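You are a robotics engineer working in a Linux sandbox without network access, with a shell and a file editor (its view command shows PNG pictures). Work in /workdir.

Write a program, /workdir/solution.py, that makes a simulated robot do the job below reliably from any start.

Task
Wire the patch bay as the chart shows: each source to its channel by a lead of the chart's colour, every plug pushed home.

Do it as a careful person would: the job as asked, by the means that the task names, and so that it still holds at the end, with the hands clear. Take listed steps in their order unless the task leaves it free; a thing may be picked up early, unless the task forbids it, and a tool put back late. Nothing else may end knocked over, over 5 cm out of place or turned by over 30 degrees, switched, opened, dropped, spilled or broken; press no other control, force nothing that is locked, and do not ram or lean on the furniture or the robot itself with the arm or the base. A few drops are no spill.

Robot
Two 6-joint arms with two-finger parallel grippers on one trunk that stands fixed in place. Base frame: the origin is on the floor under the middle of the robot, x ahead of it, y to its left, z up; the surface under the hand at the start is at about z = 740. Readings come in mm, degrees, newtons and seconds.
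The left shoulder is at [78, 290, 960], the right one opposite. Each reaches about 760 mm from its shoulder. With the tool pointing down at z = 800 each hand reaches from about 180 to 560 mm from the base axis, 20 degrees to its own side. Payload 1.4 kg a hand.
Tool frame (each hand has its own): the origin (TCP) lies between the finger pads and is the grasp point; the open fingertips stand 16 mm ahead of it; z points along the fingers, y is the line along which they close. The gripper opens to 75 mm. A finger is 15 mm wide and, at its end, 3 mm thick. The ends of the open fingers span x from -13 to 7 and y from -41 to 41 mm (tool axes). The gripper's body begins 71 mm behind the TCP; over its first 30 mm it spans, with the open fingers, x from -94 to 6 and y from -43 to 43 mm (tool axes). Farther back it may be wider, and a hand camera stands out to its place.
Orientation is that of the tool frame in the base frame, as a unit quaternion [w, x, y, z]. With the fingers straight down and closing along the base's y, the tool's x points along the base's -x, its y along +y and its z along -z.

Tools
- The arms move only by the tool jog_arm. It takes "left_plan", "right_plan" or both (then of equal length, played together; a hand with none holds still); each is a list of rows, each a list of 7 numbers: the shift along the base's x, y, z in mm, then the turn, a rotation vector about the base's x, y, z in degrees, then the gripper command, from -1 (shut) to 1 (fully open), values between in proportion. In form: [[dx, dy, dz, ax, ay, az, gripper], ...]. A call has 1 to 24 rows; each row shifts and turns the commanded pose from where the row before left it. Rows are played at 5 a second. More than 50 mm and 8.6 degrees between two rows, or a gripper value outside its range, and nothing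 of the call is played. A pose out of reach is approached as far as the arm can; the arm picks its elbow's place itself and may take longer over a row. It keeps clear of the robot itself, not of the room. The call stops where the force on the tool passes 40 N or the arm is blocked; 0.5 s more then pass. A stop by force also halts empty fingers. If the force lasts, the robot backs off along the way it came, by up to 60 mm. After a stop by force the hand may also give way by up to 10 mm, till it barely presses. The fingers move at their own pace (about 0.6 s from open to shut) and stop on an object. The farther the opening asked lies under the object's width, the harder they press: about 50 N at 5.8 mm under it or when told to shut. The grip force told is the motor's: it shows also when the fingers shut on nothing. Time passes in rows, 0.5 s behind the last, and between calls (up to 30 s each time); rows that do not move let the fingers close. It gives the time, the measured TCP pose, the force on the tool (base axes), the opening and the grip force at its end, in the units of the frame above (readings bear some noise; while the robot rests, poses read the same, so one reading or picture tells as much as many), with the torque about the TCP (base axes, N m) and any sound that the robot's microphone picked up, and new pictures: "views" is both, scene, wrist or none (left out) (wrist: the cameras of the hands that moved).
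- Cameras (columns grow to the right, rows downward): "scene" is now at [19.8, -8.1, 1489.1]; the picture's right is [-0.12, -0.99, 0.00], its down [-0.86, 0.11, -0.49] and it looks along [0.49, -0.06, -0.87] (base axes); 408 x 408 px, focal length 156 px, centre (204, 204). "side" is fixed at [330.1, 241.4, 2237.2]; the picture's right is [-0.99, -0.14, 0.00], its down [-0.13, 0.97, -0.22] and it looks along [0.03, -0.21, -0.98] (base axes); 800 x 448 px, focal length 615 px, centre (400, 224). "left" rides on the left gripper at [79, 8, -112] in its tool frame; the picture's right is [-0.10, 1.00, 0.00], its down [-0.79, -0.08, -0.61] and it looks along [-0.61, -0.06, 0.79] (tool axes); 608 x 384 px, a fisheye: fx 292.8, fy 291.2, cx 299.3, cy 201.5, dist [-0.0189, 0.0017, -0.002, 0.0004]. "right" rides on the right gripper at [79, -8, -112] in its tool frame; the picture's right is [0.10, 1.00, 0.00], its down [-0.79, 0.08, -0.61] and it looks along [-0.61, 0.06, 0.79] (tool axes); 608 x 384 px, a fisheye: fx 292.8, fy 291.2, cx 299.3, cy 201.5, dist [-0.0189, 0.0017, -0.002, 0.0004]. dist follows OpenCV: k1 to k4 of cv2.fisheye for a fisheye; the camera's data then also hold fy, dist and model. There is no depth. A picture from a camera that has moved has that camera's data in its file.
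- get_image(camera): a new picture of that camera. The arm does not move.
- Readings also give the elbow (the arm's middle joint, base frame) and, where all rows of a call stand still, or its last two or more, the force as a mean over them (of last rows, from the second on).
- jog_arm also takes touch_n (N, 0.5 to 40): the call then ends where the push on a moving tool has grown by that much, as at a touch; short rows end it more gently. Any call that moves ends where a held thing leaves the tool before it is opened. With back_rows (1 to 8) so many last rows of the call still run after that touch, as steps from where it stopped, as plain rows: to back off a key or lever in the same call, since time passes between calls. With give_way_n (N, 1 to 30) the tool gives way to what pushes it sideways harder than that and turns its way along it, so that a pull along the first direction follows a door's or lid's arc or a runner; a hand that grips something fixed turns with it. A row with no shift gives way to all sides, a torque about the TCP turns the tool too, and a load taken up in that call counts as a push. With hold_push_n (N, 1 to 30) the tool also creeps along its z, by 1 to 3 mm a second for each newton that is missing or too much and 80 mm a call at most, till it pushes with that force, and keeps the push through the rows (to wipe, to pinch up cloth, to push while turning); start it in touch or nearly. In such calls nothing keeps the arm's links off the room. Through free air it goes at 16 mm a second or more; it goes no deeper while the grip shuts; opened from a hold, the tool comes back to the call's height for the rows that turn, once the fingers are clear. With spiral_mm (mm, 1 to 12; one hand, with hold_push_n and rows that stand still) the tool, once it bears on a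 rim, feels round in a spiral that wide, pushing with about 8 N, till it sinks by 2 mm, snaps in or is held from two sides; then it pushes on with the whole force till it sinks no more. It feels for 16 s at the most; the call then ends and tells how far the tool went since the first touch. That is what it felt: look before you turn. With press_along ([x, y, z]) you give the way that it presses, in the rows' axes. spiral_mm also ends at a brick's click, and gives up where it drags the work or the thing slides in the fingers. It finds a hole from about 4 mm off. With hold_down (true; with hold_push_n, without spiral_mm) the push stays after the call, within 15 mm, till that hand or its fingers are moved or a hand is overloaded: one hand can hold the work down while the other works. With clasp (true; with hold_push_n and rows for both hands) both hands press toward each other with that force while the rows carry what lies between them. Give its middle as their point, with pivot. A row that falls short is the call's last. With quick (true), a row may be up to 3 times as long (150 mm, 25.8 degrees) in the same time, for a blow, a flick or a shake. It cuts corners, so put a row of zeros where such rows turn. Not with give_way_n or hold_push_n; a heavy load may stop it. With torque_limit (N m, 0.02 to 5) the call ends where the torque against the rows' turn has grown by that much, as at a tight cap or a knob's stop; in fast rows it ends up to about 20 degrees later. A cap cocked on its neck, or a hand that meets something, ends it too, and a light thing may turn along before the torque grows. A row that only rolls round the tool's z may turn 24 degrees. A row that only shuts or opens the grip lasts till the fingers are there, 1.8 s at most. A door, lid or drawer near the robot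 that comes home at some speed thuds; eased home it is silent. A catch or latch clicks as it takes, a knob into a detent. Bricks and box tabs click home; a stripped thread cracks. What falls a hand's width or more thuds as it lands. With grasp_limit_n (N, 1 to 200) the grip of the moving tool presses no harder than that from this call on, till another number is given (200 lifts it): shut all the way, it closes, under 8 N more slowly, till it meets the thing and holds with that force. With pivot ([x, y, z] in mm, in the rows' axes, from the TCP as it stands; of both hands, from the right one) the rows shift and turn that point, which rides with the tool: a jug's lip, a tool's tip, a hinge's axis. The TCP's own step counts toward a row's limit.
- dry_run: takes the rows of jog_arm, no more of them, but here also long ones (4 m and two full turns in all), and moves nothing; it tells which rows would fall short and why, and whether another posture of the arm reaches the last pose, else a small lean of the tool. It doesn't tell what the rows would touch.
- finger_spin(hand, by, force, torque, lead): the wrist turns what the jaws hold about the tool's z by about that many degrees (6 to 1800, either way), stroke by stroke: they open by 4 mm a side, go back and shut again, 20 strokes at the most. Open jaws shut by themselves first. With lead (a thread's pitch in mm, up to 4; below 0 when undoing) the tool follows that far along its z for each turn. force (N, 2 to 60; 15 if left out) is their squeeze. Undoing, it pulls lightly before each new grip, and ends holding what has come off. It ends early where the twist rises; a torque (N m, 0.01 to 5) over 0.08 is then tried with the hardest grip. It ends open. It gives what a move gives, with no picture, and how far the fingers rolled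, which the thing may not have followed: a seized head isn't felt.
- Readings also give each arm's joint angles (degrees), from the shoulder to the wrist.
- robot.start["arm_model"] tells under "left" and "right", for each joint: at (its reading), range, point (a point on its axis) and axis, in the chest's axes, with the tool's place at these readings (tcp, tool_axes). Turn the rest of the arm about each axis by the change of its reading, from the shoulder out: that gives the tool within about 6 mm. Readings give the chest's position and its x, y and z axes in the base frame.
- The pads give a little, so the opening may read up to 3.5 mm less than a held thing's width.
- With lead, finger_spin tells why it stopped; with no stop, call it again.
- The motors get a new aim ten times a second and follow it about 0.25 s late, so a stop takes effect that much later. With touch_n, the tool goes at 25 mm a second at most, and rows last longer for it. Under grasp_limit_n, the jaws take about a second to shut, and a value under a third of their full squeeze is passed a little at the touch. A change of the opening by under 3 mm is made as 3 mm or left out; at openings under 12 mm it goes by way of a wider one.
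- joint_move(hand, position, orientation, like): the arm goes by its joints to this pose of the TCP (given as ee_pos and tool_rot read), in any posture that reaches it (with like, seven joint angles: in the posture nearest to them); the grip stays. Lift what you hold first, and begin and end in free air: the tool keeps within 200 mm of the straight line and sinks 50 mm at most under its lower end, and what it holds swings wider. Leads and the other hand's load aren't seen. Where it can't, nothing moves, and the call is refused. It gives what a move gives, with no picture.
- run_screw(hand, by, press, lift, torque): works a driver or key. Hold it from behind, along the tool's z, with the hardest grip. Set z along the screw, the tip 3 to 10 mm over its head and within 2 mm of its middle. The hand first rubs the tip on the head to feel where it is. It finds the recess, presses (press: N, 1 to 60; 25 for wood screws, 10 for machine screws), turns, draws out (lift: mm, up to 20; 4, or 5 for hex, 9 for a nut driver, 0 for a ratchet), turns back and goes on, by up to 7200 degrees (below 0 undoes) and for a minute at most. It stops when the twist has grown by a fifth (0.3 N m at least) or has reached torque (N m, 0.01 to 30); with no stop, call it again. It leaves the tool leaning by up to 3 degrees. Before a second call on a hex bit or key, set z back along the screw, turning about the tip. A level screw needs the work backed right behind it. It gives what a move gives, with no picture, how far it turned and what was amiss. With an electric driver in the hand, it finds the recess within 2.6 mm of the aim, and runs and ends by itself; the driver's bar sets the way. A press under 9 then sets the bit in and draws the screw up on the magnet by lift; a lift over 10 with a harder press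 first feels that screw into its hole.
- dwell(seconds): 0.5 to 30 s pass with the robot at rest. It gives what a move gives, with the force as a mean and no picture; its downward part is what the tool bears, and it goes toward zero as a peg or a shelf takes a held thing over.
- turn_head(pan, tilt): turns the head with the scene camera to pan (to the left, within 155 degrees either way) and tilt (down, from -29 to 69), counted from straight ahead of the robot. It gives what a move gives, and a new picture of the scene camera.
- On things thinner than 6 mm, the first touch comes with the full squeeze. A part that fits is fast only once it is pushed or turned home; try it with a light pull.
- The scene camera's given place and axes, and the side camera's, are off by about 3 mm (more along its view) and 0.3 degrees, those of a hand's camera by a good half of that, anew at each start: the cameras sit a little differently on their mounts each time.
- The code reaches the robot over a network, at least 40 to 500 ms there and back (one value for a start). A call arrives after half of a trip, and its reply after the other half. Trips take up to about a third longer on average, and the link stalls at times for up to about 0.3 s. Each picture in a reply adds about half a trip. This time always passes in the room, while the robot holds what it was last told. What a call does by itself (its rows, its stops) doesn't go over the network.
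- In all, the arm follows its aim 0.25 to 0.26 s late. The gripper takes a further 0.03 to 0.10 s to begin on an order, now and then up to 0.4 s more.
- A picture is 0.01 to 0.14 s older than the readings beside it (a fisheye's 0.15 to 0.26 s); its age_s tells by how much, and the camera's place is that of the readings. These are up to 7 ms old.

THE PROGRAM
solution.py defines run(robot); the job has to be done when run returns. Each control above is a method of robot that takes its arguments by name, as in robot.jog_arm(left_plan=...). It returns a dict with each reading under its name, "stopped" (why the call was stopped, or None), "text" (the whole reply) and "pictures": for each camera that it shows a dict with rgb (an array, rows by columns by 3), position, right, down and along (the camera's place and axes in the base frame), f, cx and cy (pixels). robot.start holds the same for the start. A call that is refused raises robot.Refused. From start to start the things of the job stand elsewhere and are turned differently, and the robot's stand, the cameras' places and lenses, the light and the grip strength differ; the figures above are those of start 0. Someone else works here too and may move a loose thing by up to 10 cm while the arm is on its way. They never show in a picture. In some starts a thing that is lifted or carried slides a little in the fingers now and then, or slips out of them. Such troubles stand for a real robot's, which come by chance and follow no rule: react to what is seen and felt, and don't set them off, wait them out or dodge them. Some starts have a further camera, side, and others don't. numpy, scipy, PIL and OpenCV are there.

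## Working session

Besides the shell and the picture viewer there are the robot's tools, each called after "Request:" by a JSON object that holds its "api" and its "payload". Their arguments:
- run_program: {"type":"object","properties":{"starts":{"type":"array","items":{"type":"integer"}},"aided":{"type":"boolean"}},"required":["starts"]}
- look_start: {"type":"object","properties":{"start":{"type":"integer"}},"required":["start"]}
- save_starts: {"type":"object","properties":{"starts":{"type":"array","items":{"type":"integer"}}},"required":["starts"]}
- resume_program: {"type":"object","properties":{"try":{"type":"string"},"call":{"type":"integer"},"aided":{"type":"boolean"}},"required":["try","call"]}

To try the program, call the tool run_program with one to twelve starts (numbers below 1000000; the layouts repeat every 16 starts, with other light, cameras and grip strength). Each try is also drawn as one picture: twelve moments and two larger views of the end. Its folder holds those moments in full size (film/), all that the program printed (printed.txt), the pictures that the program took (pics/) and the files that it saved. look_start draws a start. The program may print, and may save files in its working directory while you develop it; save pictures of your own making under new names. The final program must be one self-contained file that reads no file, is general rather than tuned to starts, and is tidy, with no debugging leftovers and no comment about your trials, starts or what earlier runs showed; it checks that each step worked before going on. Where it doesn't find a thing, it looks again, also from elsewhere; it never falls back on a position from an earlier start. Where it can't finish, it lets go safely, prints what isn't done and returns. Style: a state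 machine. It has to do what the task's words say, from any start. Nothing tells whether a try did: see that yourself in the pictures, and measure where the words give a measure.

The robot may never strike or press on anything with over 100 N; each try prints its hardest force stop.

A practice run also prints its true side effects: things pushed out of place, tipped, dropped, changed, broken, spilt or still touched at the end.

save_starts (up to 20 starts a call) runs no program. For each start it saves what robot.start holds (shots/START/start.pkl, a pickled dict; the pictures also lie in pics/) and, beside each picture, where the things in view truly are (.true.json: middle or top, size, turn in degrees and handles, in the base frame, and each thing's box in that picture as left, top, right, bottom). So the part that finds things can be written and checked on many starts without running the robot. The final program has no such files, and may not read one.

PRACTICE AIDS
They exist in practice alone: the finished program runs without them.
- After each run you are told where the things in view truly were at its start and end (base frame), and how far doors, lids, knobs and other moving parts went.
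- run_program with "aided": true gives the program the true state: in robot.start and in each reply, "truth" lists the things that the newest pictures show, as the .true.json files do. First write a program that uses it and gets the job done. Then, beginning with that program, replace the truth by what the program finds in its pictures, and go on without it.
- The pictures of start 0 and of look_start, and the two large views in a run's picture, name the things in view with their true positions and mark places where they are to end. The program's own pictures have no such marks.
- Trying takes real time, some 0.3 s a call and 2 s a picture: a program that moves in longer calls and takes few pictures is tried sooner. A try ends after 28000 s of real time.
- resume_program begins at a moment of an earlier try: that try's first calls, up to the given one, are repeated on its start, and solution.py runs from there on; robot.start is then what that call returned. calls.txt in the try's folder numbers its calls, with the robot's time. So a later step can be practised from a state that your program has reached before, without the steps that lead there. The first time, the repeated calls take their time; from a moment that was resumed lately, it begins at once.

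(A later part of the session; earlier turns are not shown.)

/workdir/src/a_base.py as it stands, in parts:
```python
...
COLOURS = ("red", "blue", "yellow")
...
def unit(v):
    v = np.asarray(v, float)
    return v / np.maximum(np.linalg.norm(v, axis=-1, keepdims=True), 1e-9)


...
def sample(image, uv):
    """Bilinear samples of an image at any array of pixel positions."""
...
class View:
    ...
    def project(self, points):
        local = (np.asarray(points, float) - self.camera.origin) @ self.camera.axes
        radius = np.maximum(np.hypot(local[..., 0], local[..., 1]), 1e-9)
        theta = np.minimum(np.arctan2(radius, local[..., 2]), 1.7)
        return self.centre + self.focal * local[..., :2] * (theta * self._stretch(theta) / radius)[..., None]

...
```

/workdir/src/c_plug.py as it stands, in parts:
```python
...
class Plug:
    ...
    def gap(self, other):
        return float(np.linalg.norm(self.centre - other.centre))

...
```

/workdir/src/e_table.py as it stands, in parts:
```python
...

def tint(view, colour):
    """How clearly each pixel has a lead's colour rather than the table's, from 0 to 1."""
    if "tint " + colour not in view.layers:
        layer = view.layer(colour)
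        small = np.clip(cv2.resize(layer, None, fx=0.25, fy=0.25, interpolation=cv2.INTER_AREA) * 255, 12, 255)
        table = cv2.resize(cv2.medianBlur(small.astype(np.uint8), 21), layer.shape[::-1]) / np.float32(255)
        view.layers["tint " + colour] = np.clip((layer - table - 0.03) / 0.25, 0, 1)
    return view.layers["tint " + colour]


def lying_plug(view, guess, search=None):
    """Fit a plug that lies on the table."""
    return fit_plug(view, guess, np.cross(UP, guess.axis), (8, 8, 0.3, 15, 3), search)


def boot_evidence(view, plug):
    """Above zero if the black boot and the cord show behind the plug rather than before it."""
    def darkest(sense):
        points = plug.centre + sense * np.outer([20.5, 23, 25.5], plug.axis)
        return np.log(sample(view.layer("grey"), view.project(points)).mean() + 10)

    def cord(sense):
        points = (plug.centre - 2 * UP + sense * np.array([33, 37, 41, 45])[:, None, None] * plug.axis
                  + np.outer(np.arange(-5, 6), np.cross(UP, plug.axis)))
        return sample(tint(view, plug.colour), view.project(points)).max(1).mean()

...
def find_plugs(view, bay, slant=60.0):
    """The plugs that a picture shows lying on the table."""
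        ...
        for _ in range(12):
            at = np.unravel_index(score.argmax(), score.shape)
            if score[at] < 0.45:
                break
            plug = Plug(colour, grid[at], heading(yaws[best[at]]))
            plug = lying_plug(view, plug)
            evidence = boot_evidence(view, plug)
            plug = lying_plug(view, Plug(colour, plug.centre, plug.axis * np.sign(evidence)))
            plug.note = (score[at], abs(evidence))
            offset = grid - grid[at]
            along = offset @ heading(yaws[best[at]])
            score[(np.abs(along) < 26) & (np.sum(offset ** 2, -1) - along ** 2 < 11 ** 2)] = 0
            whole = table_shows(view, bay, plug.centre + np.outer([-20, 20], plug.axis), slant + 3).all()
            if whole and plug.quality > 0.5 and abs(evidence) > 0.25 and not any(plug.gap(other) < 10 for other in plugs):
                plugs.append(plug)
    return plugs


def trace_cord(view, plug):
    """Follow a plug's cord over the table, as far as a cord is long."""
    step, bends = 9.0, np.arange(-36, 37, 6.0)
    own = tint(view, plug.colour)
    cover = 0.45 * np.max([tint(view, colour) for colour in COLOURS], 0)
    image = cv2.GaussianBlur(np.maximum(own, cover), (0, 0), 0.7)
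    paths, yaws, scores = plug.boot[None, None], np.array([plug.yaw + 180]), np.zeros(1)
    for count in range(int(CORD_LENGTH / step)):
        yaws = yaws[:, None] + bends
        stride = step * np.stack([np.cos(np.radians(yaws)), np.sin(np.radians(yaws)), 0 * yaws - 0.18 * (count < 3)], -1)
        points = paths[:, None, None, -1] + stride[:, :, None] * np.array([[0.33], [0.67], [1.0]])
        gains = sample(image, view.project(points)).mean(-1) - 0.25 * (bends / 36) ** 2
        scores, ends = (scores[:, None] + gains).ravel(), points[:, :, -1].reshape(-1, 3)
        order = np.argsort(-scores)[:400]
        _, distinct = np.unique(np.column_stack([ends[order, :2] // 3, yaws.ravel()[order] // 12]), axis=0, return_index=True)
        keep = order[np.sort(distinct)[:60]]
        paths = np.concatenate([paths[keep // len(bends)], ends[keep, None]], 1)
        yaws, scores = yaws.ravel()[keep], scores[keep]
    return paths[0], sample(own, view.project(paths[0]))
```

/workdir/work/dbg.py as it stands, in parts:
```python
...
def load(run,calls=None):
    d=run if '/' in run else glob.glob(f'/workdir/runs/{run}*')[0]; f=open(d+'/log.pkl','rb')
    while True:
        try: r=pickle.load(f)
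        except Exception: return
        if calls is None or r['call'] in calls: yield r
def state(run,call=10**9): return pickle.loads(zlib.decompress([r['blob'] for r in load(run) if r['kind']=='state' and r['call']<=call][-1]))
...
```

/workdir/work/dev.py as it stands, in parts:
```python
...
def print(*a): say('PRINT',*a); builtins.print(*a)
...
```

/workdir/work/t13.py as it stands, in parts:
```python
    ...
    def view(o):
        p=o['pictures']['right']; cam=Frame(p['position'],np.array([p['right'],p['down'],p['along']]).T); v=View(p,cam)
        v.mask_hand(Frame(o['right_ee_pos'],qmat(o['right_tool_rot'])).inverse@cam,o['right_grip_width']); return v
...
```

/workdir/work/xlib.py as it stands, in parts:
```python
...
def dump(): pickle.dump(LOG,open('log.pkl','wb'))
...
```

Request:
{"api": "run_program", "payload": {"starts": [1,2,3,4,5,7,8,9,10,11,12,13]}}

```text
start 1: the program ran to its end; ended at 65 s after 20 calls; force stops 0; side effects: none; picture: runs/011_start1/film.png
truly, at the start (base frame, mm): red patch lead middle [426.0, 184.0, 743.0]; red patch plug middle [405.0, 87.0, 747.0], turned 150.0 degrees; red patch plug middle [366.0, 94.0, 747.0], turned -6.0 degrees; red patch lead middle [319.0, -396.0, 743.0]; red patch plug middle [284.0, -295.0, 747.0], turned 157.0 degrees; red patch plug middle [249.0, -315.0, 747.0], turned 135.0 degrees; red patch lead middle [571.0, -467.0, 743.0]; red patch plug middle [617.0, -370.0, 747.0], turned 112.0 degrees; red patch plug middle [578.0, -360.0, 747.0], turned 90.0 degrees; blue patch lead middle [303.0, 188.0, 743.0]; blue patch plug middle [282.0, 83.0, 747.0], turned -10.0 degrees; blue patch plug middle [245.0, 98.0, 747.0], turned 100.0 degrees; blue patch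 lead middle [503.0, -485.0, 743.0]; blue patch plug middle [499.0, -378.0, 747.0], turned 35.0 degrees; blue patch plug middle [460.0, -387.0, 747.0], turned 90.0 degrees; blue patch lead middle [395.0, -260.0, 743.0]
truly, at the end (base frame, mm): red patch lead middle [426.0, 184.0, 743.0]; red patch plug middle [405.0, 87.0, 747.0], turned 150.0 degrees; red patch plug middle [366.0, 94.0, 747.0], turned -6.0 degrees; red patch lead middle [319.0, -396.0, 743.0]; red patch plug middle [284.0, -295.0, 747.0], turned 157.0 degrees; red patch plug middle [249.0, -315.0, 747.0], turned 135.0 degrees; red patch lead middle [571.0, -467.0, 743.0]; red patch plug middle [617.0, -370.0, 747.0], turned 112.0 degrees; red patch plug middle [578.0, -360.0, 747.0], turned 90.0 degrees; blue patch lead middle [303.0, 188.0, 743.0]; blue patch plug middle [282.0, 83.0, 747.0], turned -10.0 degrees; blue patch plug middle [245.0, 98.0, 747.0], turned 100.0 degrees; blue patch lead middle [503.0, -485.0, 743.0]; blue patch plug middle [499.0, -378.0, 747.0], turned 35.0 degrees; blue patch plug middle [460.0, -387.0, 747.0], turned 90.0 degrees; blue patch lead middle [395.0, -260.0, 743.0]

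start 2: the program ran to its end; ended at 66 s after 20 calls; force stops 0; side effects: none; picture: runs/011_start2/film.png
truly, at the start (base frame, mm): red patch lead middle [484.0, 257.0, 746.0]; red patch plug middle [518.0, 157.0, 747.0], turned -157.0 degrees; red patch plug middle [483.0, 156.0, 748.0], turned -163.0 degrees; red patch lead middle [344.0, -415.0, 743.0]; red patch plug middle [333.0, -308.0, 747.0], turned 178.0 degrees; red patch plug middle [295.0, -323.0, 747.0], turned 30.0 degrees; red patch lead middle [675.0, -512.0, 743.0]; red patch plug middle [644.0, -409.0, 747.0], turned 147.0 degrees; red patch plug middle [608.0, -428.0, 747.0], turned 173.0 degrees; blue patch lead middle [327.0, 243.0, 743.0]; blue patch plug middle [340.0, 137.0, 747.0], turned 94.0 degrees; blue patch plug middle [300.0, 140.0, 747.0], turned 142.0 degrees; blue patch lead middle [513.0, -564.0, 743.0]; blue patch plug middle [535.0, -459.0, 747.0], turned 14.0 degrees; blue patch plug middle [495.0, -459.0, 747.0], turned 108.0 degrees; blue patch lead middle [310.0, -149.0, 743.0]
truly, at the end (base frame, mm): red patch lead middle [484.0, 257.0, 746.0]; red patch plug middle [518.0, 157.0, 747.0], turned -157.0 degrees; red patch plug middle [483.0, 156.0, 748.0], turned -163.0 degrees; red patch lead middle [344.0, -415.0, 743.0]; red patch plug middle [333.0, -308.0, 747.0], turned 178.0 degrees; red patch plug middle [295.0, -323.0, 747.0], turned 30.0 degrees; red patch lead middle [675.0, -512.0, 743.0]; red patch plug middle [644.0, -409.0, 747.0], turned 147.0 degrees; red patch plug middle [608.0, -428.0, 747.0], turned 173.0 degrees; blue patch lead middle [327.0, 243.0, 743.0]; blue patch plug middle [340.0, 137.0, 747.0],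 turned 94.0 degrees; blue patch plug middle [300.0, 140.0, 747.0], turned 142.0 degrees; blue patch lead middle [513.0, -564.0, 743.0]; blue patch plug middle [535.0, -459.0, 747.0], turned 14.0 degrees; blue patch plug middle [495.0, -459.0, 747.0], turned 108.0 degrees; blue patch lead middle [310.0, -149.0, 743.0]

start 3: the program ran to its end; ended at 65 s after 20 calls; force stops 0; side effects: none; picture: runs/011_start3/film.png
truly, at the start (base frame, mm): red patch lead middle [514.0, 350.0, 743.0]; red patch plug middle [540.0, 247.0, 747.0], turned 50.0 degrees; red patch plug middle [500.0, 244.0, 747.0], turned 168.0 degrees; red patch lead middle [329.0, -291.0, 743.0]; red patch plug middle [369.0, -191.0, 747.0], turned 108.0 degrees; red patch plug middle [330.0, -184.0, 747.0], turned 135.0 degrees; red patch lead middle [625.0, -451.0, 743.0]; red patch plug middle [667.0, -352.0, 747.0], turned 106.0 degrees; red patch plug middle [628.0, -344.0, 747.0], turned 133.0 degrees; blue patch lead middle [385.0, 324.0, 743.0]; blue patch plug middle [382.0, 218.0, 747.0], turned -7.0 degrees; blue patch plug middle [343.0, 224.0, 747.0], turned 155.0 degrees; blue patch lead middle [542.0, -421.0, 743.0]; blue patch plug middle [553.0, -315.0, 747.0], turned 20.0 degrees; blue patch plug middle [514.0, -318.0, 747.0], turned 113.0 degrees; blue patch lead middle [334.0, -35.0, 743.0]
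truly, at the end (base frame, mm): red patch lead middle [514.0, 350.0, 743.0]; red patch plug middle [540.0, 247.0, 747.0], turned 50.0 degrees; red patch plug middle [500.0, 244.0, 747.0], turned 168.0 degrees; red patch lead middle [329.0, -291.0, 743.0]; red patch plug middle [369.0, -191.0, 747.0], turned 108.0 degrees; red patch plug middle [330.0, -184.0, 747.0], turned 135.0 degrees; red patch lead middle [625.0, -451.0, 743.0]; red patch plug middle [667.0, -352.0, 747.0], turned 106.0 degrees; red patch plug middle [628.0, -344.0, 747.0], turned 133.0 degrees; blue patch lead middle [385.0, 324.0, 743.0]; blue patch plug middle [382.0, 218.0, 747.0], turned -7.0 degrees; blue patch plug middle [343.0, 224.0, 747.0], turned 155.0 degrees; blue patch lead middle [542.0, -421.0, 743.0]; blue patch plug middle [553.0, -315.0, 747.0], turned 20.0 degrees; blue patch plug middle [514.0, -318.0, 747.0], turned 113.0 degrees; blue patch lead middle [334.0, -35.0, 743.0]

start 4: the program ran to its end; ended at 65 s after 20 calls; force stops 0; side effects: none; picture: runs/011_start4/film.png
truly, at the start (base frame, mm): red patch lead middle [423.0, 119.0, 743.0]; red patch plug middle [427.0, 12.0, 747.0], turned 67.0 degrees; red patch plug middle [387.0, 19.0, 747.0], turned 137.0 degrees; red patch lead middle [302.0, -432.0, 743.0]; red patch plug middle [322.0, -327.0, 747.0], turned 119.0 degrees; red patch plug middle [282.0, -327.0, 747.0], turned 145.0 degrees; red patch lead middle [574.0, -537.0, 743.0]; red patch plug middle [627.0, -444.0, 747.0], turned 104.0 degrees; red patch plug middle [590.0, -431.0, 747.0], turned 112.0 degrees; blue patch lead middle [320.0, 231.0, 743.0]; blue patch plug middle [360.0, 132.0, 747.0], turned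 23.0 degrees; blue patch plug middle [321.0, 124.0, 747.0], turned 133.0 degrees; blue patch lead middle [518.0, -530.0, 743.0]; blue patch plug middle [545.0, -427.0, 747.0], turned 10.0 degrees; blue patch plug middle [506.0, -424.0, 747.0], turned 108.0 degrees; blue patch lead middle [407.0, -241.0, 743.0]
truly, at the end (base frame, mm): red patch lead middle [423.0, 119.0, 743.0]; red patch plug middle [427.0, 12.0, 747.0], turned 67.0 degrees; red patch plug middle [387.0, 19.0, 747.0], turned 137.0 degrees; red patch lead middle [302.0, -432.0, 743.0]; red patch plug middle [322.0, -327.0, 747.0], turned 119.0 degrees; red patch plug middle [282.0, -327.0, 747.0], turned 145.0 degrees; red patch lead middle [574.0, -537.0, 743.0]; red patch plug middle [627.0, -444.0, 747.0], turned 104.0 degrees; red patch plug middle [590.0, -431.0, 747.0], turned 112.0 degrees; blue patch lead middle [320.0, 231.0, 743.0]; blue patch plug middle [360.0, 132.0, 747.0], turned 23.0 degrees; blue patch plug middle [321.0, 124.0, 747.0], turned 133.0 degrees; blue patch lead middle [518.0, -530.0, 743.0]; blue patch plug middle [545.0, -427.0, 747.0], turned 10.0 degrees; blue patch plug middle [506.0, -424.0, 747.0], turned 108.0 degrees; blue patch lead middle [407.0, -241.0, 743.0]

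start 5: the program ran to its end; ended at 68 s after 19 calls; force stops 0; side effects: none; picture: runs/011_start5/film.png
truly, at the start (base frame, mm): red patch lead middle [510.0, 418.0, 743.0]; red patch plug middle [538.0, 315.0, 747.0], turned 124.0 degrees; red patch plug middle [498.0, 312.0, 747.0], turned 141.0 degrees; red patch lead middle [291.0, -333.0, 743.0]; red patch plug middle [333.0, -234.0, 747.0], turned 106.0 degrees; red patch plug middle [294.0, -226.0, 747.0], turned 133.0 degrees; red patch lead middle [663.0, -409.0, 743.0]; red patch plug middle [657.0, -302.0, 747.0], turned 133.0 degrees; red patch plug middle [618.0, -312.0, 747.0], turned 160.0 degrees; blue patch lead middle [343.0, 351.0, 743.0]; blue patch plug middle [356.0, 245.0, 747.0], turned 8.0 degrees; blue patch plug middle [316.0, 247.0, 747.0], turned 118.0 degrees; blue patch lead middle [539.0, -402.0, 743.0]; blue patch plug middle [560.0, -297.0, 747.0], turned 15.0 degrees; blue patch plug middle [520.0, -297.0, 747.0], turned 108.0 degrees; blue patch lead middle [395.0, -113.0, 743.0]
truly, at the end (base frame, mm): red patch lead middle [510.0, 418.0, 743.0]; red patch plug middle [538.0, 315.0, 747.0], turned 124.0 degrees; red patch plug middle [498.0, 312.0, 747.0], turned 141.0 degrees; red patch lead middle [291.0, -333.0, 743.0]; red patch plug middle [333.0, -234.0, 747.0], turned 106.0 degrees; red patch plug middle [294.0, -226.0, 747.0], turned 133.0 degrees; red patch lead middle [663.0, -409.0, 743.0]; red patch plug middle [657.0, -302.0, 747.0], turned 133.0 degrees; red patch plug middle [618.0, -312.0, 747.0], turned 160.0 degrees; blue patch lead middle [343.0, 351.0, 743.0]; blue patch plug middle [356.0, 245.0, 747.0], turned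 8.0 degrees; blue patch plug middle [316.0, 247.0, 747.0], turned 118.0 degrees; blue patch lead middle [539.0, -402.0, 743.0]; blue patch plug middle [560.0, -297.0, 747.0], turned 15.0 degrees; blue patch plug middle [520.0, -297.0, 747.0], turned 108.0 degrees; blue patch lead middle [395.0, -113.0, 743.0]

start 7: the program ran to its end; ended at 62 s after 19 calls; force stops 0; side effects: none; picture: runs/011_start7/film.png
truly, at the start (base frame, mm): red patch lead middle [544.0, 391.0, 744.0]; red patch plug middle [551.0, 282.0, 747.0], turned 53.0 degrees; red patch plug middle [518.0, 291.0, 747.0], turned -122.0 degrees; red patch lead middle [339.0, -335.0, 743.0]; red patch plug middle [374.0, -233.0, 747.0], turned 111.0 degrees; red patch plug middle [334.0, -227.0, 747.0], turned 137.0 degrees; red patch lead middle [673.0, -410.0, 743.0]; red patch plug middle [639.0, -308.0, 747.0], turned 148.0 degrees; red patch plug middle [604.0, -328.0, 747.0], turned 174.0 degrees; blue patch lead middle [268.0, 282.0, 743.0]; blue patch plug middle [333.0, 196.0, 747.0], turned -156.0 degrees; blue patch plug middle [297.0, 179.0, 747.0], turned -156.0 degrees; blue patch lead middle [535.0, -459.0, 743.0]; blue patch plug middle [554.0, -354.0, 747.0], turned 16.0 degrees; blue patch plug middle [514.0, -355.0, 747.0], turned 109.0 degrees; blue patch lead middle [347.0, -53.0, 743.0]
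truly, at the end (base frame, mm): red patch lead middle [544.0, 391.0, 744.0]; red patch plug middle [551.0, 282.0, 747.0], turned 53.0 degrees; red patch plug middle [518.0, 291.0, 747.0], turned -122.0 degrees; red patch lead middle [339.0, -335.0, 743.0]; red patch plug middle [374.0, -233.0, 747.0], turned 111.0 degrees; red patch plug middle [334.0, -227.0, 747.0], turned 137.0 degrees; red patch lead middle [673.0, -410.0, 743.0]; red patch plug middle [639.0, -308.0, 747.0], turned 148.0 degrees; red patch plug middle [604.0, -328.0, 747.0], turned 174.0 degrees; blue patch lead middle [268.0, 282.0, 743.0]; blue patch plug middle [333.0, 196.0, 747.0], turned -156.0 degrees; blue patch plug middle [297.0, 179.0, 747.0], turned -156.0 degrees; blue patch lead middle [535.0, -459.0, 743.0]; blue patch plug middle [554.0, -354.0, 747.0], turned 16.0 degrees; blue patch plug middle [514.0, -355.0, 747.0], turned 109.0 degrees; blue patch lead middle [347.0, -53.0, 743.0]

start 8: the program ran to its end; ended at 63 s after 19 calls; force stops 0; side effects: none; picture: runs/011_start8/film.png
truly, at the start (base frame, mm): red patch lead middle [482.0, 315.0, 743.0]; red patch plug middle [495.0, 209.0, 747.0], turned 116.0 degrees; red patch plug middle [455.0, 212.0, 747.0], turned 132.0 degrees; red patch lead middle [272.0, -364.0, 743.0]; red patch plug middle [329.0, -273.0, 747.0], turned 98.0 degrees; red patch plug middle [292.0, -259.0, 747.0], turned 124.0 degrees; red patch lead middle [560.0, -495.0, 743.0]; red patch plug middle [614.0, -402.0, 747.0], turned 100.0 degrees; red patch plug middle [577.0, -389.0, 747.0], turned 126.0 degrees; blue patch lead middle [271.0, 193.0, 743.0]; blue patch plug middle [307.0, 92.0, 747.0], turned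 21.0 degrees; blue patch plug middle [267.0, 86.0, 747.0], turned 131.0 degrees; blue patch lead middle [477.0, -487.0, 743.0]; blue patch plug middle [505.0, -384.0, 747.0], turned 11.0 degrees; blue patch plug middle [465.0, -381.0, 747.0], turned 104.0 degrees; blue patch lead middle [371.0, -68.0, 743.0]
truly, at the end (base frame, mm): red patch lead middle [482.0, 315.0, 743.0]; red patch plug middle [495.0, 209.0, 747.0], turned 116.0 degrees; red patch plug middle [455.0, 212.0, 747.0], turned 132.0 degrees; red patch lead middle [272.0, -364.0, 743.0]; red patch plug middle [329.0, -273.0, 747.0], turned 98.0 degrees; red patch plug middle [292.0, -259.0, 747.0], turned 124.0 degrees; red patch lead middle [560.0, -495.0, 743.0]; red patch plug middle [614.0, -402.0, 747.0], turned 100.0 degrees; red patch plug middle [577.0, -389.0, 747.0], turned 126.0 degrees; blue patch lead middle [271.0, 193.0, 743.0]; blue patch plug middle [307.0, 92.0, 747.0], turned 21.0 degrees; blue patch plug middle [267.0, 86.0, 747.0], turned 131.0 degrees; blue patch lead middle [477.0, -487.0, 743.0]; blue patch plug middle [505.0, -384.0, 747.0], turned 11.0 degrees; blue patch plug middle [465.0, -381.0, 747.0], turned 104.0 degrees; blue patch lead middle [371.0, -68.0, 743.0]

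start 9: the program ran to its end; ended at 64 s after 20 calls; force stops 0; side effects: none; picture: runs/011_start9/film.png
truly, at the start (base frame, mm): red patch lead middle [531.0, 194.0, 743.0]; red patch plug middle [549.0, 89.0, 747.0], turned 118.0 degrees; red patch plug middle [509.0, 90.0, 747.0], turned 135.0 degrees; red patch lead middle [335.0, -464.0, 743.0]; red patch plug middle [332.0, -357.0, 747.0], turned 136.0 degrees; red patch plug middle [293.0, -365.0, 747.0], turned 144.0 degrees; red patch lead middle [641.0, -578.0, 743.0]; red patch plug middle [663.0, -473.0, 747.0], turned 118.0 degrees; red patch plug middle [623.0, -473.0, 747.0], turned 144.0 degrees; blue patch lead middle [417.0, 72.0, 743.0]; blue patch plug middle [412.0, -35.0, 747.0], turned -2.0 degrees; blue patch plug middle [373.0, -25.0, 747.0], turned 108.0 degrees; blue patch lead middle [527.0, -617.0, 743.0]; blue patch plug middle [564.0, -517.0, 747.0], turned 6.0 degrees; blue patch plug middle [524.0, -510.0, 747.0], turned 99.0 degrees; blue patch lead middle [375.0, -305.0, 743.0]
truly, at the end (base frame, mm): red patch lead middle [531.0, 194.0, 743.0]; red patch plug middle [549.0, 89.0, 747.0], turned 118.0 degrees; red patch plug middle [509.0, 90.0, 747.0], turned 135.0 degrees; red patch lead middle [335.0, -464.0, 743.0]; red patch plug middle [332.0, -357.0, 747.0], turned 136.0 degrees; red patch plug middle [293.0, -365.0, 747.0], turned 144.0 degrees; red patch lead middle [641.0, -578.0, 743.0]; red patch plug middle [663.0, -473.0, 747.0], turned 118.0 degrees; red patch plug middle [623.0, -473.0, 747.0], turned 144.0 degrees; blue patch lead middle [417.0, 72.0, 743.0]; blue patch plug middle [412.0, -35.0, 747.0], turned -2.0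 degrees; blue patch plug middle [373.0, -25.0, 747.0], turned 108.0 degrees; blue patch lead middle [527.0, -617.0, 743.0]; blue patch plug middle [564.0, -517.0, 747.0], turned 6.0 degrees; blue patch plug middle [524.0, -510.0, 747.0], turned 99.0 degrees; blue patch lead middle [375.0, -305.0, 743.0]

start 10: the program ran to its end; ended at 67 s after 20 calls; force stops 0; side effects: none; picture: runs/011_start10/film.png
truly, at the start (base frame, mm): red patch lead middle [524.0, 401.0, 747.0]; red patch plug middle [567.0, 307.0, 747.0], turned -151.0 degrees; red patch plug middle [528.0, 299.0, 748.0], turned -163.0 degrees; red patch lead middle [445.0, -248.0, 743.0]; red patch plug middle [452.0, -141.0, 747.0], turned 126.0 degrees; red patch plug middle [413.0, -146.0, 747.0], turned 132.0 degrees; red patch lead middle [663.0, -417.0, 743.0]; red patch plug middle [677.0, -310.0, 747.0], turned 23.0 degrees; red patch plug middle [645.0, -313.0, 747.0], turned 7.0 degrees; blue patch lead middle [379.0, 346.0, 745.0]; blue patch plug middle [384.0, 240.0, 747.0], turned 174.0 degrees; blue patch plug middle [353.0, 242.0, 747.0], turned 175.0 degrees; blue patch lead middle [575.0, -373.0, 743.0]; blue patch plug middle [595.0, -268.0, 747.0], turned 12.0 degrees; blue patch plug middle [555.0, -268.0, 747.0], turned 110.0 degrees; blue patch lead middle [399.0, -20.0, 743.0]
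truly, at the end (base frame, mm): red patch lead middle [524.0, 401.0, 747.0]; red patch plug middle [567.0, 307.0, 747.0], turned -151.0 degrees; red patch plug middle [528.0, 299.0, 748.0], turned -163.0 degrees; red patch lead middle [445.0, -248.0, 743.0]; red patch plug middle [452.0, -141.0, 747.0], turned 126.0 degrees; red patch plug middle [413.0, -146.0, 747.0], turned 132.0 degrees; red patch lead middle [663.0, -417.0, 743.0]; red patch plug middle [677.0, -310.0, 747.0], turned 23.0 degrees; red patch plug middle [645.0, -313.0, 747.0], turned 7.0 degrees; blue patch lead middle [379.0, 346.0, 745.0]; blue patch plug middle [384.0, 240.0, 747.0], turned 174.0 degrees; blue patch plug middle [353.0, 242.0, 747.0], turned 175.0 degrees; blue patch lead middle [575.0, -373.0, 743.0]; blue patch plug middle [595.0, -268.0, 747.0], turned 12.0 degrees; blue patch plug middle [555.0, -268.0, 747.0], turned 110.0 degrees; blue patch lead middle [399.0, -20.0, 743.0]

start 11: the program ran to its end; ended at 64 s after 20 calls; force stops 0; side effects: none; picture: runs/011_start11/film.png
truly, at the start (base frame, mm): red patch lead middle [541.0, 205.0, 743.0]; red patch plug middle [551.0, 99.0, 747.0], turned 115.0 degrees; red patch plug middle [511.0, 102.0, 747.0], turned 131.0 degrees; red patch lead middle [293.0, -464.0, 743.0]; red patch plug middle [354.0, -376.0, 747.0], turned 95.0 degrees; red patch plug middle [317.0, -360.0, 747.0], turned 121.0 degrees; red patch lead middle [681.0, -596.0, 743.0]; red patch plug middle [686.0, -489.0, 747.0], turned 127.0 degrees; red patch plug middle [647.0, -494.0, 747.0], turned 154.0 degrees; blue patch lead middle [382.0, 93.0, 747.0]; blue patch plug middle [384.0, -15.0, 747.0], turned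 169.0 degrees; blue patch plug middle [345.0, -8.0, 747.0], turned 169.0 degrees; blue patch lead middle [549.0, -599.0, 743.0]; blue patch plug middle [566.0, -493.0, 747.0], turned 17.0 degrees; blue patch plug middle [526.0, -494.0, 747.0], turned 111.0 degrees; blue patch lead middle [395.0, -231.0, 743.0]
truly, at the end (base frame, mm): red patch lead middle [541.0, 205.0, 743.0]; red patch plug middle [551.0, 99.0, 747.0], turned 115.0 degrees; red patch plug middle [511.0, 102.0, 747.0], turned 131.0 degrees; red patch lead middle [293.0, -464.0, 743.0]; red patch plug middle [354.0, -376.0, 747.0], turned 95.0 degrees; red patch plug middle [317.0, -360.0, 747.0], turned 121.0 degrees; red patch lead middle [681.0, -596.0, 743.0]; red patch plug middle [686.0, -489.0, 747.0], turned 127.0 degrees; red patch plug middle [647.0, -494.0, 747.0], turned 154.0 degrees; blue patch lead middle [382.0, 93.0, 747.0]; blue patch plug middle [384.0, -15.0, 747.0], turned 169.0 degrees; blue patch plug middle [345.0, -8.0, 747.0], turned 169.0 degrees; blue patch lead middle [549.0, -599.0, 743.0]; blue patch plug middle [566.0, -493.0, 747.0], turned 17.0 degrees; blue patch plug middle [526.0, -494.0, 747.0], turned 111.0 degrees; blue patch lead middle [395.0, -231.0, 743.0]

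start 12: the program ran to its end; ended at 65 s after 19 calls; force stops 0; side effects: none; picture: runs/011_start12/film.png
truly, at the start (base frame, mm): red patch lead middle [510.0, 365.0, 743.0]; red patch plug middle [539.0, 262.0, 747.0], turned 124.0 degrees; red patch plug middle [499.0, 259.0, 747.0], turned 141.0 degrees; red patch lead middle [393.0, -408.0, 743.0]; red patch plug middle [388.0, -301.0, 747.0], turned 150.0 degrees; red patch plug middle [349.0, -310.0, 747.0], turned 162.0 degrees; red patch lead middle [610.0, -446.0, 743.0]; red patch plug middle [623.0, -339.0, 747.0], turned 123.0 degrees; red patch plug middle [583.0, -342.0, 747.0], turned 149.0 degrees; blue patch lead middle [339.0, 335.0, 743.0]; blue patch plug middle [369.0, 232.0, 747.0], turned 18.0 degrees; blue patch plug middle [329.0, 228.0, 747.0], turned 127.0 degrees; blue patch lead middle [516.0, -431.0, 743.0]; blue patch plug middle [541.0, -327.0, 747.0], turned 13.0 degrees; blue patch plug middle [501.0, -325.0, 747.0], turned 106.0 degrees; blue patch lead middle [366.0, -78.0, 743.0]
truly, at the end (base frame, mm): red patch lead middle [510.0, 365.0, 743.0]; red patch plug middle [539.0, 262.0, 747.0], turned 124.0 degrees; red patch plug middle [499.0, 259.0, 747.0], turned 141.0 degrees; red patch lead middle [393.0, -408.0, 743.0]; red patch plug middle [388.0, -301.0, 747.0], turned 150.0 degrees; red patch plug middle [349.0, -310.0, 747.0], turned 162.0 degrees; red patch lead middle [610.0, -446.0, 743.0]; red patch plug middle [623.0, -339.0, 747.0], turned 123.0 degrees; red patch plug middle [583.0, -342.0, 747.0], turned 149.0 degrees; blue patch lead middle [339.0, 335.0, 743.0]; blue patch plug middle [369.0, 232.0, 747.0], turned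 18.0 degrees; blue patch plug middle [329.0, 228.0, 747.0], turned 127.0 degrees; blue patch lead middle [516.0, -431.0, 743.0]; blue patch plug middle [541.0, -327.0, 747.0], turned 13.0 degrees; blue patch plug middle [501.0, -325.0, 747.0], turned 106.0 degrees; blue patch lead middle [366.0, -78.0, 743.0]

start 13: the program ran to its end; ended at 64 s after 19 calls; force stops 0; side effects: none; picture: runs/011_start13/film.png
truly, at the start (base frame, mm): red patch lead middle [540.0, 349.0, 743.0]; red patch plug middle [544.0, 243.0, 747.0], turned 111.0 degrees; red patch plug middle [504.0, 249.0, 747.0], turned 127.0 degrees; red patch lead middle [375.0, -298.0, 743.0]; red patch plug middle [372.0, -190.0, 747.0], turned 93.0 degrees; red patch plug middle [334.0, -199.0, 747.0], turned -171.0 degrees; red patch lead middle [667.0, -450.0, 743.0]; red patch plug middle [694.0, -346.0, 747.0], turned 115.0 degrees; red patch plug middle [654.0, -344.0, 747.0], turned 141.0 degrees; blue patch lead middle [315.0, 367.0, 744.0]; blue patch plug middle [333.0, 261.0, 747.0], turned -85.0 degrees; blue patch plug middle [292.0, 262.0, 747.0], turned 146.0 degrees; blue patch lead middle [560.0, -457.0, 743.0]; blue patch plug middle [569.0, -350.0, 747.0], turned 21.0 degrees; blue patch plug middle [529.0, -354.0, 747.0], turned 115.0 degrees; blue patch lead middle [308.0, -139.0, 743.0]
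truly, at the end (base frame, mm): red patch lead middle [540.0, 349.0, 743.0]; red patch plug middle [544.0, 243.0, 747.0], turned 111.0 degrees; red patch plug middle [504.0, 249.0, 747.0], turned 127.0 degrees; red patch lead middle [375.0, -298.0, 743.0]; red patch plug middle [372.0, -190.0, 747.0], turned 93.0 degrees; red patch plug middle [334.0, -199.0, 747.0], turned -171.0 degrees; red patch lead middle [667.0, -450.0, 743.0]; red patch plug middle [694.0, -346.0, 747.0], turned 115.0 degrees; red patch plug middle [654.0, -344.0, 747.0], turned 141.0 degrees; blue patch lead middle [315.0, 367.0, 744.0]; blue patch plug middle [333.0, 261.0, 747.0], turned -85.0 degrees; blue patch plug middle [292.0, 262.0, 747.0], turned 146.0 degrees; blue patch lead middle [560.0, -457.0, 743.0]; blue patch plug middle [569.0, -350.0, 747.0], turned 21.0 degrees; blue patch plug middle [529.0, -354.0, 747.0], turned 115.0 degrees; blue patch lead middle [308.0, -139.0, 743.0]
```

```bash
cd /workdir && for d in runs/011_*; do echo -n "$d "; grep -E "\] (cal|bay) " $d/out.txt | cut -d']' -f2- | tr '\n' ' ' | cut -c1-230; echo; done; python3 - <<'EOF'
import json,glob
for s in range(16):
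    T={}
    for f in glob.glob(f'/workdir/shots/{s}/pics/*.true.json'):
        j=json.load(open(f))
        for t in (j if isinstance(j,list) else j['things']): T[json.dumps({k:v for k,v in t.items() if k!='box'})]=t
    print(s,len(T),[({k:v for k,v in t.items() if k not in('box','size','name')}) for t in T.values() if 'bay' in t['name']][:1])
EOF
```

```text
runs/011_start1  bay [453.8 -94.2 740. ] 0.6493934981068179  cal [459.2 -93.5 740. ] -1.3484886152334385 [2.1 4.3 3.9 4.2 2.9 5.2 7.  2. ] [-1.2 -0.4  0.5 -1.1 -1.4 -0.9] [-0.4 -0.7 -0.  -3.6 -1.9  0.6] 

runs/011_start10  bay [508.1  18.5 740. ] 8.926867161473153  cal [502.9   0.4 740. ] 4.201951323753277 [1.6 3.9 5.  3.7 1.8 5.5 7.3 2.5] [-1.9 -0.5  1.9  1.7 -2.4  2.4] [-1.3 -1.4  1.3 -0.8 -3.3  1.9] 

runs/011_start11  bay [ 444.8 -179.5  740. ] -5.764755735746448  cal [ 445.6 -186.8  740. ] -6.271213483650569 [2.6 4.1 4.4 3.7 5.5 3.  6.1 2.8] [ 1.1 -1.5  1.8 -0.7  2.2 -1.9] [ 0.3  0.4  0.5 -0.2  0.3 -0.9] 

runs/011_start12  bay [458.8 -33.  740. ] -9.704717925558128  cal [445.9 -18.3 740. ] -5.837432323239921 [ 2.2 10.6  4.4  2.2  4.3  8.2  3.3] [ 1.3 -0.1  0.9 -1.2 -1.4 -1.3] [-0.9 -1.   2.1  1.1  1.6  0.5] 

runs/011_start13  bay [443.9 -39.6 740. ] -2.613808276045632  cal [449.3 -18.5 740. ] -3.1894559473056616 [1.5 4.7 4.  2.2 4.  5.2 2.7] [ 1.5 -0.4  0.6 -2.1 -0.9  0.4] [-1.3 -0.5  0.9  1.2  2.3 -1.9] 

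runs/011_start2  bay [ 482.7 -134.2  740. ] -2.814606721377103  cal [ 470.9 -142.5  740. ] -3.446331166797576 [1.8 5.9 5.  3.4 1.8 4.9 6.3 1.9] [-1.2 -1.3  1.5  1.2 -2.2 -2.1] [ 0.6 -0.6  1.1 -0.6  0.2 -2.5] 

runs/011_start3  bay [489.5 -37.  740. ] 0.35335544995038504  cal [484.8 -32.9 740. ] 0.8829060585760719 [2.3 4.6 5.6 3.5 1.6 4.9 5.6 2.3] [ 0.8 -0.5  0.7 -0.  -0.2 -1.8] [-0.2 -1.1  1.  -0.1  1.7  0.8] 

runs/011_start4  bay [ 498.5 -126.2  740. ] 1.5171857729970242  cal [ 485.7 -138.9  740. ] -0.3849686751123908 [1.7 4.3 5.6 3.6 5.1 2.1 5.9 0.9] [ 0.2 -1.2  1.7  1.4  0.3 -0.4] [-0.4 -0.   1.2  1.6  0.2 -1.6] 

runs/011_start5  bay [481.2  10.3 740. ] 1.084203535213291  cal [466.8   5.1 740. ] 4.142529599143778 [1.  3.5 3.4 1.1 2.3 7.4 3.1] [-0.1 -0.4  1.4  0.1 -0.8 -3.1] [-0.4 -0.5  1.1  0.4 -1.1 -1.7] 

runs/011_start7  bay [465.7 -40.1 740. ] -6.013368984818456  cal [463.9 -19.5 740. ] -3.094518023105195 [1.6 5.8 2.7 2.5 4.5 9.2 3.7] [ 2.5 -0.4  0.7 -2.2  0.2 -0.4] [-2.7 -0.3  1.5  1.4 -1.7 -2.9] 

runs/011_start8  bay [ 440.  -100.4  740. ] -0.3235032722445226  cal [450.2 -76.3 740. ] 1.7592630950027992 [1.7 3.5 4.1 3.6 5.6 4.3 2.8] [ 2.5 -1.6  0.8 -3.2  0.6 -2.4] [-2.6  0.7  0.5  1.7 -0.6 -0.3] 

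runs/011_start9  bay [ 483.7 -191.2  740. ] 1.7491283331470981  cal [ 485.  -176.4  740. ] 0.13356828100093968 [1.5 1.7 3.7 3.3 4.9 2.7 7.4 1.1] [ 0.1 -1.3  0.8 -1.6 -1.7  1.2] [-1.6  0.2  0.9  0.3 -0.3  2.4] 

0 16 []
1 16 []
2 16 []
3 16 []
4 16 []
5 16 []
6 16 []
7 16 []
8 16 []
9 16 []
10 16 []
11 16 []
12 16 []
13 16 []
14 16 []
15 16 []
```

```bash
cd /workdir && python3 - <<'EOF'
p='/workdir/src/e_table.py'; s=open(p).read()
i=s.index("def tint("); j=s.index("def lying_plug")
s=s[:i]+'''def tint(view, colour):
    """How clearly each pixel has a lead's colour rather than the table's, from 0 to 1."""
    if "tint " + colour not in view.layers:
        layer = view.layer(colour)
        small = np.clip(cv2.resize(layer, None, fx=0.25, fy=0.25, interpolation=cv2.INTER_AREA) * 255, 12, 255)
        table = cv2.resize(cv2.medianBlur(small.astype(np.uint8), 21), layer.shape[::-1]) / np.float32(255)
        view.layers["tint " + colour] = np.clip((layer - table - 0.03) / 0.25, 0, 1)
    return view.layers["tint " + colour]


def strands(view, colour):
    """How clearly each pixel belongs to something narrow of a lead's colour, from 0 to 1."""
    if "strands " + colour not in view.layers:
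        layer = view.layer(colour)
        around = cv2.medianBlur(np.clip(layer * 160 + 100, 0, 255).astype(np.uint8), 19) / np.float32(160) - 100 / 160
        contrast = np.minimum(layer - around - 0.02, 2 * layer + 0.25 * (colour == "blue"))
        view.layers["strands " + colour] = np.clip(contrast / 0.22, 0, 1) * view.layers["clear"]
    return view.layers["strands " + colour]


'''+s[j:]
s=s.replace("return sample(tint(view, plug.colour), view.project(points)).max(1).mean()","return sample(strands(view, plug.colour), view.project(points)).max(1).mean()")
s=s.replace('''    own = tint(view, plug.colour)
    cover = 0.45 * np.max([tint(view, colour) for colour in COLOURS], 0)''','''    own = strands(view, plug.colour)
    cover = 0.4 * np.max([strands(view, colour) for colour in COLOURS] + [1 - view.layers["clear"]], 0)''')
s=s.replace("plug.quality > 0.5 and","plug.quality > 0.6 and")
s=s.replace("            plug.note = (score[at], abs(evidence))\n","")
s+='''

class Lead:
    """A lead on the table: one plug or both, and points along its cord."""

    def __init__(self, plugs, cord, slant):
        self.plugs, self.cord, self.slant = plugs, cord, slant
        self.colour = plugs[0].colour

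    @property
    def points(self):
        return np.vstack([self.cord] + [np.linspace(plug.boot, plug.tip, 9) for plug in self.plugs])


def find_leads(view, bay):
    """The leads in a picture; a plug whose cord doesn't lead to another makes a lead by itself."""
    plugs = find_plugs(view, bay)
    traces = [trace_cord(view, plug) for plug in plugs]

    def miss(a, b):
        path, strength = traces[a]
        return np.linalg.norm(path[-3:] - plugs[b].boot, axis=1).min() + 60 * max(0.6 - strength.mean(), 0)

    def slant(members):
        return max(np.degrees(np.arccos(unit(view.camera.origin - plug.centre)[2])) for plug in members)

    pairs = sorted((min(miss(a, b), miss(b, a)), a, b) for a, b in itertools.combinations(range(len(plugs)), 2)
                   if plugs[a].colour == plugs[b].colour)
    leads, free = [], set(range(len(plugs)))
    for distance, a, b in pairs:
        if distance < 32 and {a, b} <= free:
            free -= {a, b}
            members = [plugs[a], plugs[b]]
            leads.append(Lead(members, traces[a if miss(a, b) < miss(b, a) else b][0], slant(members)))
    for a in free:
        path, strength = traces[a]
        seen = np.argmax(np.cumsum(strength - 0.5)) + 1
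        if seen >= 3:
            leads.append(Lead([plugs[a]], path[:seen], slant([plugs[a]])))
    return leads
'''
open(p,'w').write(s)
EOF
cat > work/t16.py <<'EOF'
exec(open('/workdir/work/dbg.py').read())
import json
ims=[]
for run in sorted(glob.glob('/workdir/runs/01[01]_*')):
    s=int(run.split('start')[-1]); T={}
    for f in glob.glob(f'/workdir/shots/{s}/pics/*.true.json'):
        j=json.load(open(f))
        for t in (j if isinstance(j,list) else j['things']):
            if 'plug' in t['name']: T[tuple(t['middle'])]=t['name'][0]
    c=state(run); V=[r for r in load(run) if r['kind']=='survey'][0]['views']
    A=[]
    for i,v in enumerate(V):
        L=find_leads(v,c.bay); im=v.rgb.copy()
        for l in L:
            A.append((i,l))
            for p in l.plugs: cv2.arrowedLine(im,*[tuple(np.round(v.project(x)).astype(int).tolist()) for x in (p.centre,p.tip)],(0,255,0) if len(l.plugs)==2 else (255,255,255),1,tipLength=.3)
            for q in v.project(l.cord): cv2.circle(im,tuple(np.round(q).astype(int).tolist()),1,(255,0,255),-1)
        cv2.imwrite('/tmp/v_%d_%d.png'%(s,i),im[::-1,::-1,::-1])
    K=[]
    for i,l in sorted(A,key=lambda a:(-len(a[1].plugs),a[1].slant)):
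        if not any(m.colour==l.colour and all(min(p.gap(q) for q in m.plugs)<35 for p in l.plugs) for _,m in K): K.append((i,l))
    pickle.dump([l for _,l in K] and [(l.colour,[(p.centre,p.axis) for p in l.plugs],l.cord) for _,l in K],open('/workdir/work/leads%d.pkl'%s,'wb'))
    err=[]
    for i,l in K:
        TT=[np.array(k) for k,n in T.items() if n==l.colour[0] and np.linalg.norm(np.array(k)-np.mean([p.centre for p in l.plugs],0))<50]
        if len(TT)==2 and len(l.plugs)==2: err.append('%d:%d,%d'%(i,*(np.mean([p.centre for p in l.plugs],0)-np.mean(TT,0))[:2]))
    print(s,'pairs',sum(len(l.plugs)==2 for _,l in K),'singles',[(i,l.colour[0],*l.plugs[0].centre[:2].astype(int).tolist(),round(l.plugs[0].quality,2)) for i,l in K if len(l.plugs)==1],'maxslant %d'%max(l.slant for _,l in K if len(l.plugs)==2),' '.join(err))
EOF
python3 work/t16.py
```

```text
Traceback (most recent call last):
  File "/workdir/work/t16.py", line 9, in <module>
    if 'plug' in t['name']: T[tuple(t['middle'])]=t['name'][0]
                                    ~^^^^^^^^^^
KeyError: 'middle'
```

```bash
cd /workdir && head -c 500 shots/0/pics/000_side.true.json; echo; sed -i "s/T\[tuple(t\['middle'\])\]/T[tuple(t.get('middle_mm') or [v for k,v in t.items() if k.startswith('mid')][0])]/" work/t16.py; python3 work/t16.py
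```

```text
{"time_s": 0.0, "things": [{"name": "red patch lead", "centre": [504.0, 341.0, 743.0], "corners": [[480.0, 389.0, 742.0], [495.0, 270.0, 747.0], [535.0, 276.0, 747.0], [515.0, 396.0, 742.0]], "top_z": 747.0, "box": [310, 363, 332, 419]}, {"name": "red patch plug", "centre": [540.0, 241.0, 747.0], "size": [14.0, 14.0, 76.0], "yaw": 129.0, "tilt": 90, "foot_top_z": [740.0, 754.0], "box": [310, 331, 316, 363]}, {"name": "red patch plug", "centre": [501.0, 234.0, 747.0], "size": [14.0, 14.0, 76.0], Traceback (most recent call last):
  File "/workdir/work/t16.py", line 9, in <module>
    if 'plug' in t['name']: T[tuple(t.get('middle_mm') or [v for k,v in t.items() if k.startswith('mid')][0])]=t['name'][0]
                                                          ~~~~~~~~~~~~~~~~~~~~~~~~~~~~~~~~~~~~~~~~~~~~~~~^^^
IndexError: list index out of range
```

```bash
cd /workdir && sed -i "s/T\[tuple(t.get('middle_mm') or \[v for k,v in t.items() if k.startswith('mid')\]\[0\])\]/T[tuple(t['centre'])]/; s/np.mean(\[p.centre for p in l.plugs\],0)-np.mean(TT,0)/np.mean([p.centre+9*p.axis for p in l.plugs],0)-np.mean(TT,0)/" work/t16.py; python3 work/t16.py
```

```text
0 pairs 9 singles [(4, 'b', 627, -736, np.float64(0.68))] maxslant 44 1:-6,-9 2:-1,-8 4:-11,0 5:-9,-3 5:-6,-2
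6 pairs 7 singles [(5, 'r', 666, -506, np.float64(0.87)), (1, 'r', 607, 537, np.float64(0.73)), (3, 'b', 606, -731, np.float64(0.65))] maxslant 38 0:0,-3 3:-7,-10 2:7,-5 5:-11,-10
1 pairs 8 singles [(4, 'r', 298, -303, np.float64(0.87)), (3, 'b', 567, -620, np.float64(0.67))] maxslant 45 0:17,-3 1:14,-8 5:9,-7 3:14,-1
10 pairs 9 singles [(1, 'r', 592, 728, np.float64(0.65)), (3, 'r', 521, 354, np.float64(0.61)), (3, 'b', 574, -516, np.float64(0.65))] maxslant 43 0:-2,0 3:-4,0 2:2,-7 5:-6,-8 5:-5,-6
11 pairs 8 singles [(0, 'b', 346, 1, np.float64(0.81)), (0, 'b', 385, -6, np.float64(0.83))] maxslant 46 3:2,-10 2:5,1 5:9,0 5:14,3
12 pairs 9 singles [(4, 'b', 644, -666, np.float64(0.61))] maxslant 43 4:2,8 1:-13,5 5:4,12 5:5,15 0:-9,9
13 pairs 8 singles [(5, 'r', 666, -327, np.float64(0.88))] maxslant 45 3:7,8 2:0,16 0:-1,11 5:11,18
2 pairs 9 singles [(4, 'b', 626, -795, np.float64(0.62))] maxslant 47 1:-1,-7 3:-7,-7 0:1,-9 5:-3,-4 3:-4,-7
3 pairs 9 singles [] maxslant 46 3:0,0 1:0,-2 5:0,6 2:2,2 5:3,9
4 pairs 9 singles [] maxslant 40 0:-6,0 0:-8,0 3:-5,-4 5:-5,0 5:-3,3
5 pairs 8 singles [(2, 'y', 663, 318, np.float64(0.86)), (4, 'b', 648, -633, np.float64(0.6))] maxslant 38 0:0,-1 2:1,0 5:-2,0 3:0,-2 5:-1,3
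7 pairs 8 singles [(0, 'b', 288, 196, np.float64(0.9)), (0, 'b', 323, 214, np.float64(0.83)), (2, 'y', 701, 261, np.float64(0.79))] maxslant 59 4:7,10 2:-6,19 5:13,18 5:10,23
8 pairs 8 singles [(0, 'b', 302, 107, np.float64(0.8)), (3, 'b', 255, 102, np.float64(0.94))] maxslant 47 3:12,0 5:14,27 0:-10,18 3:24,8
9 pairs 8 singles [(0, 'y', 315, 60, np.float64(0.92)), (0, 'y', 351, 77, np.float64(0.9))] maxslant 44 3:8,0 0:6,5 2:11,9 5:15,9 5:16,13
```

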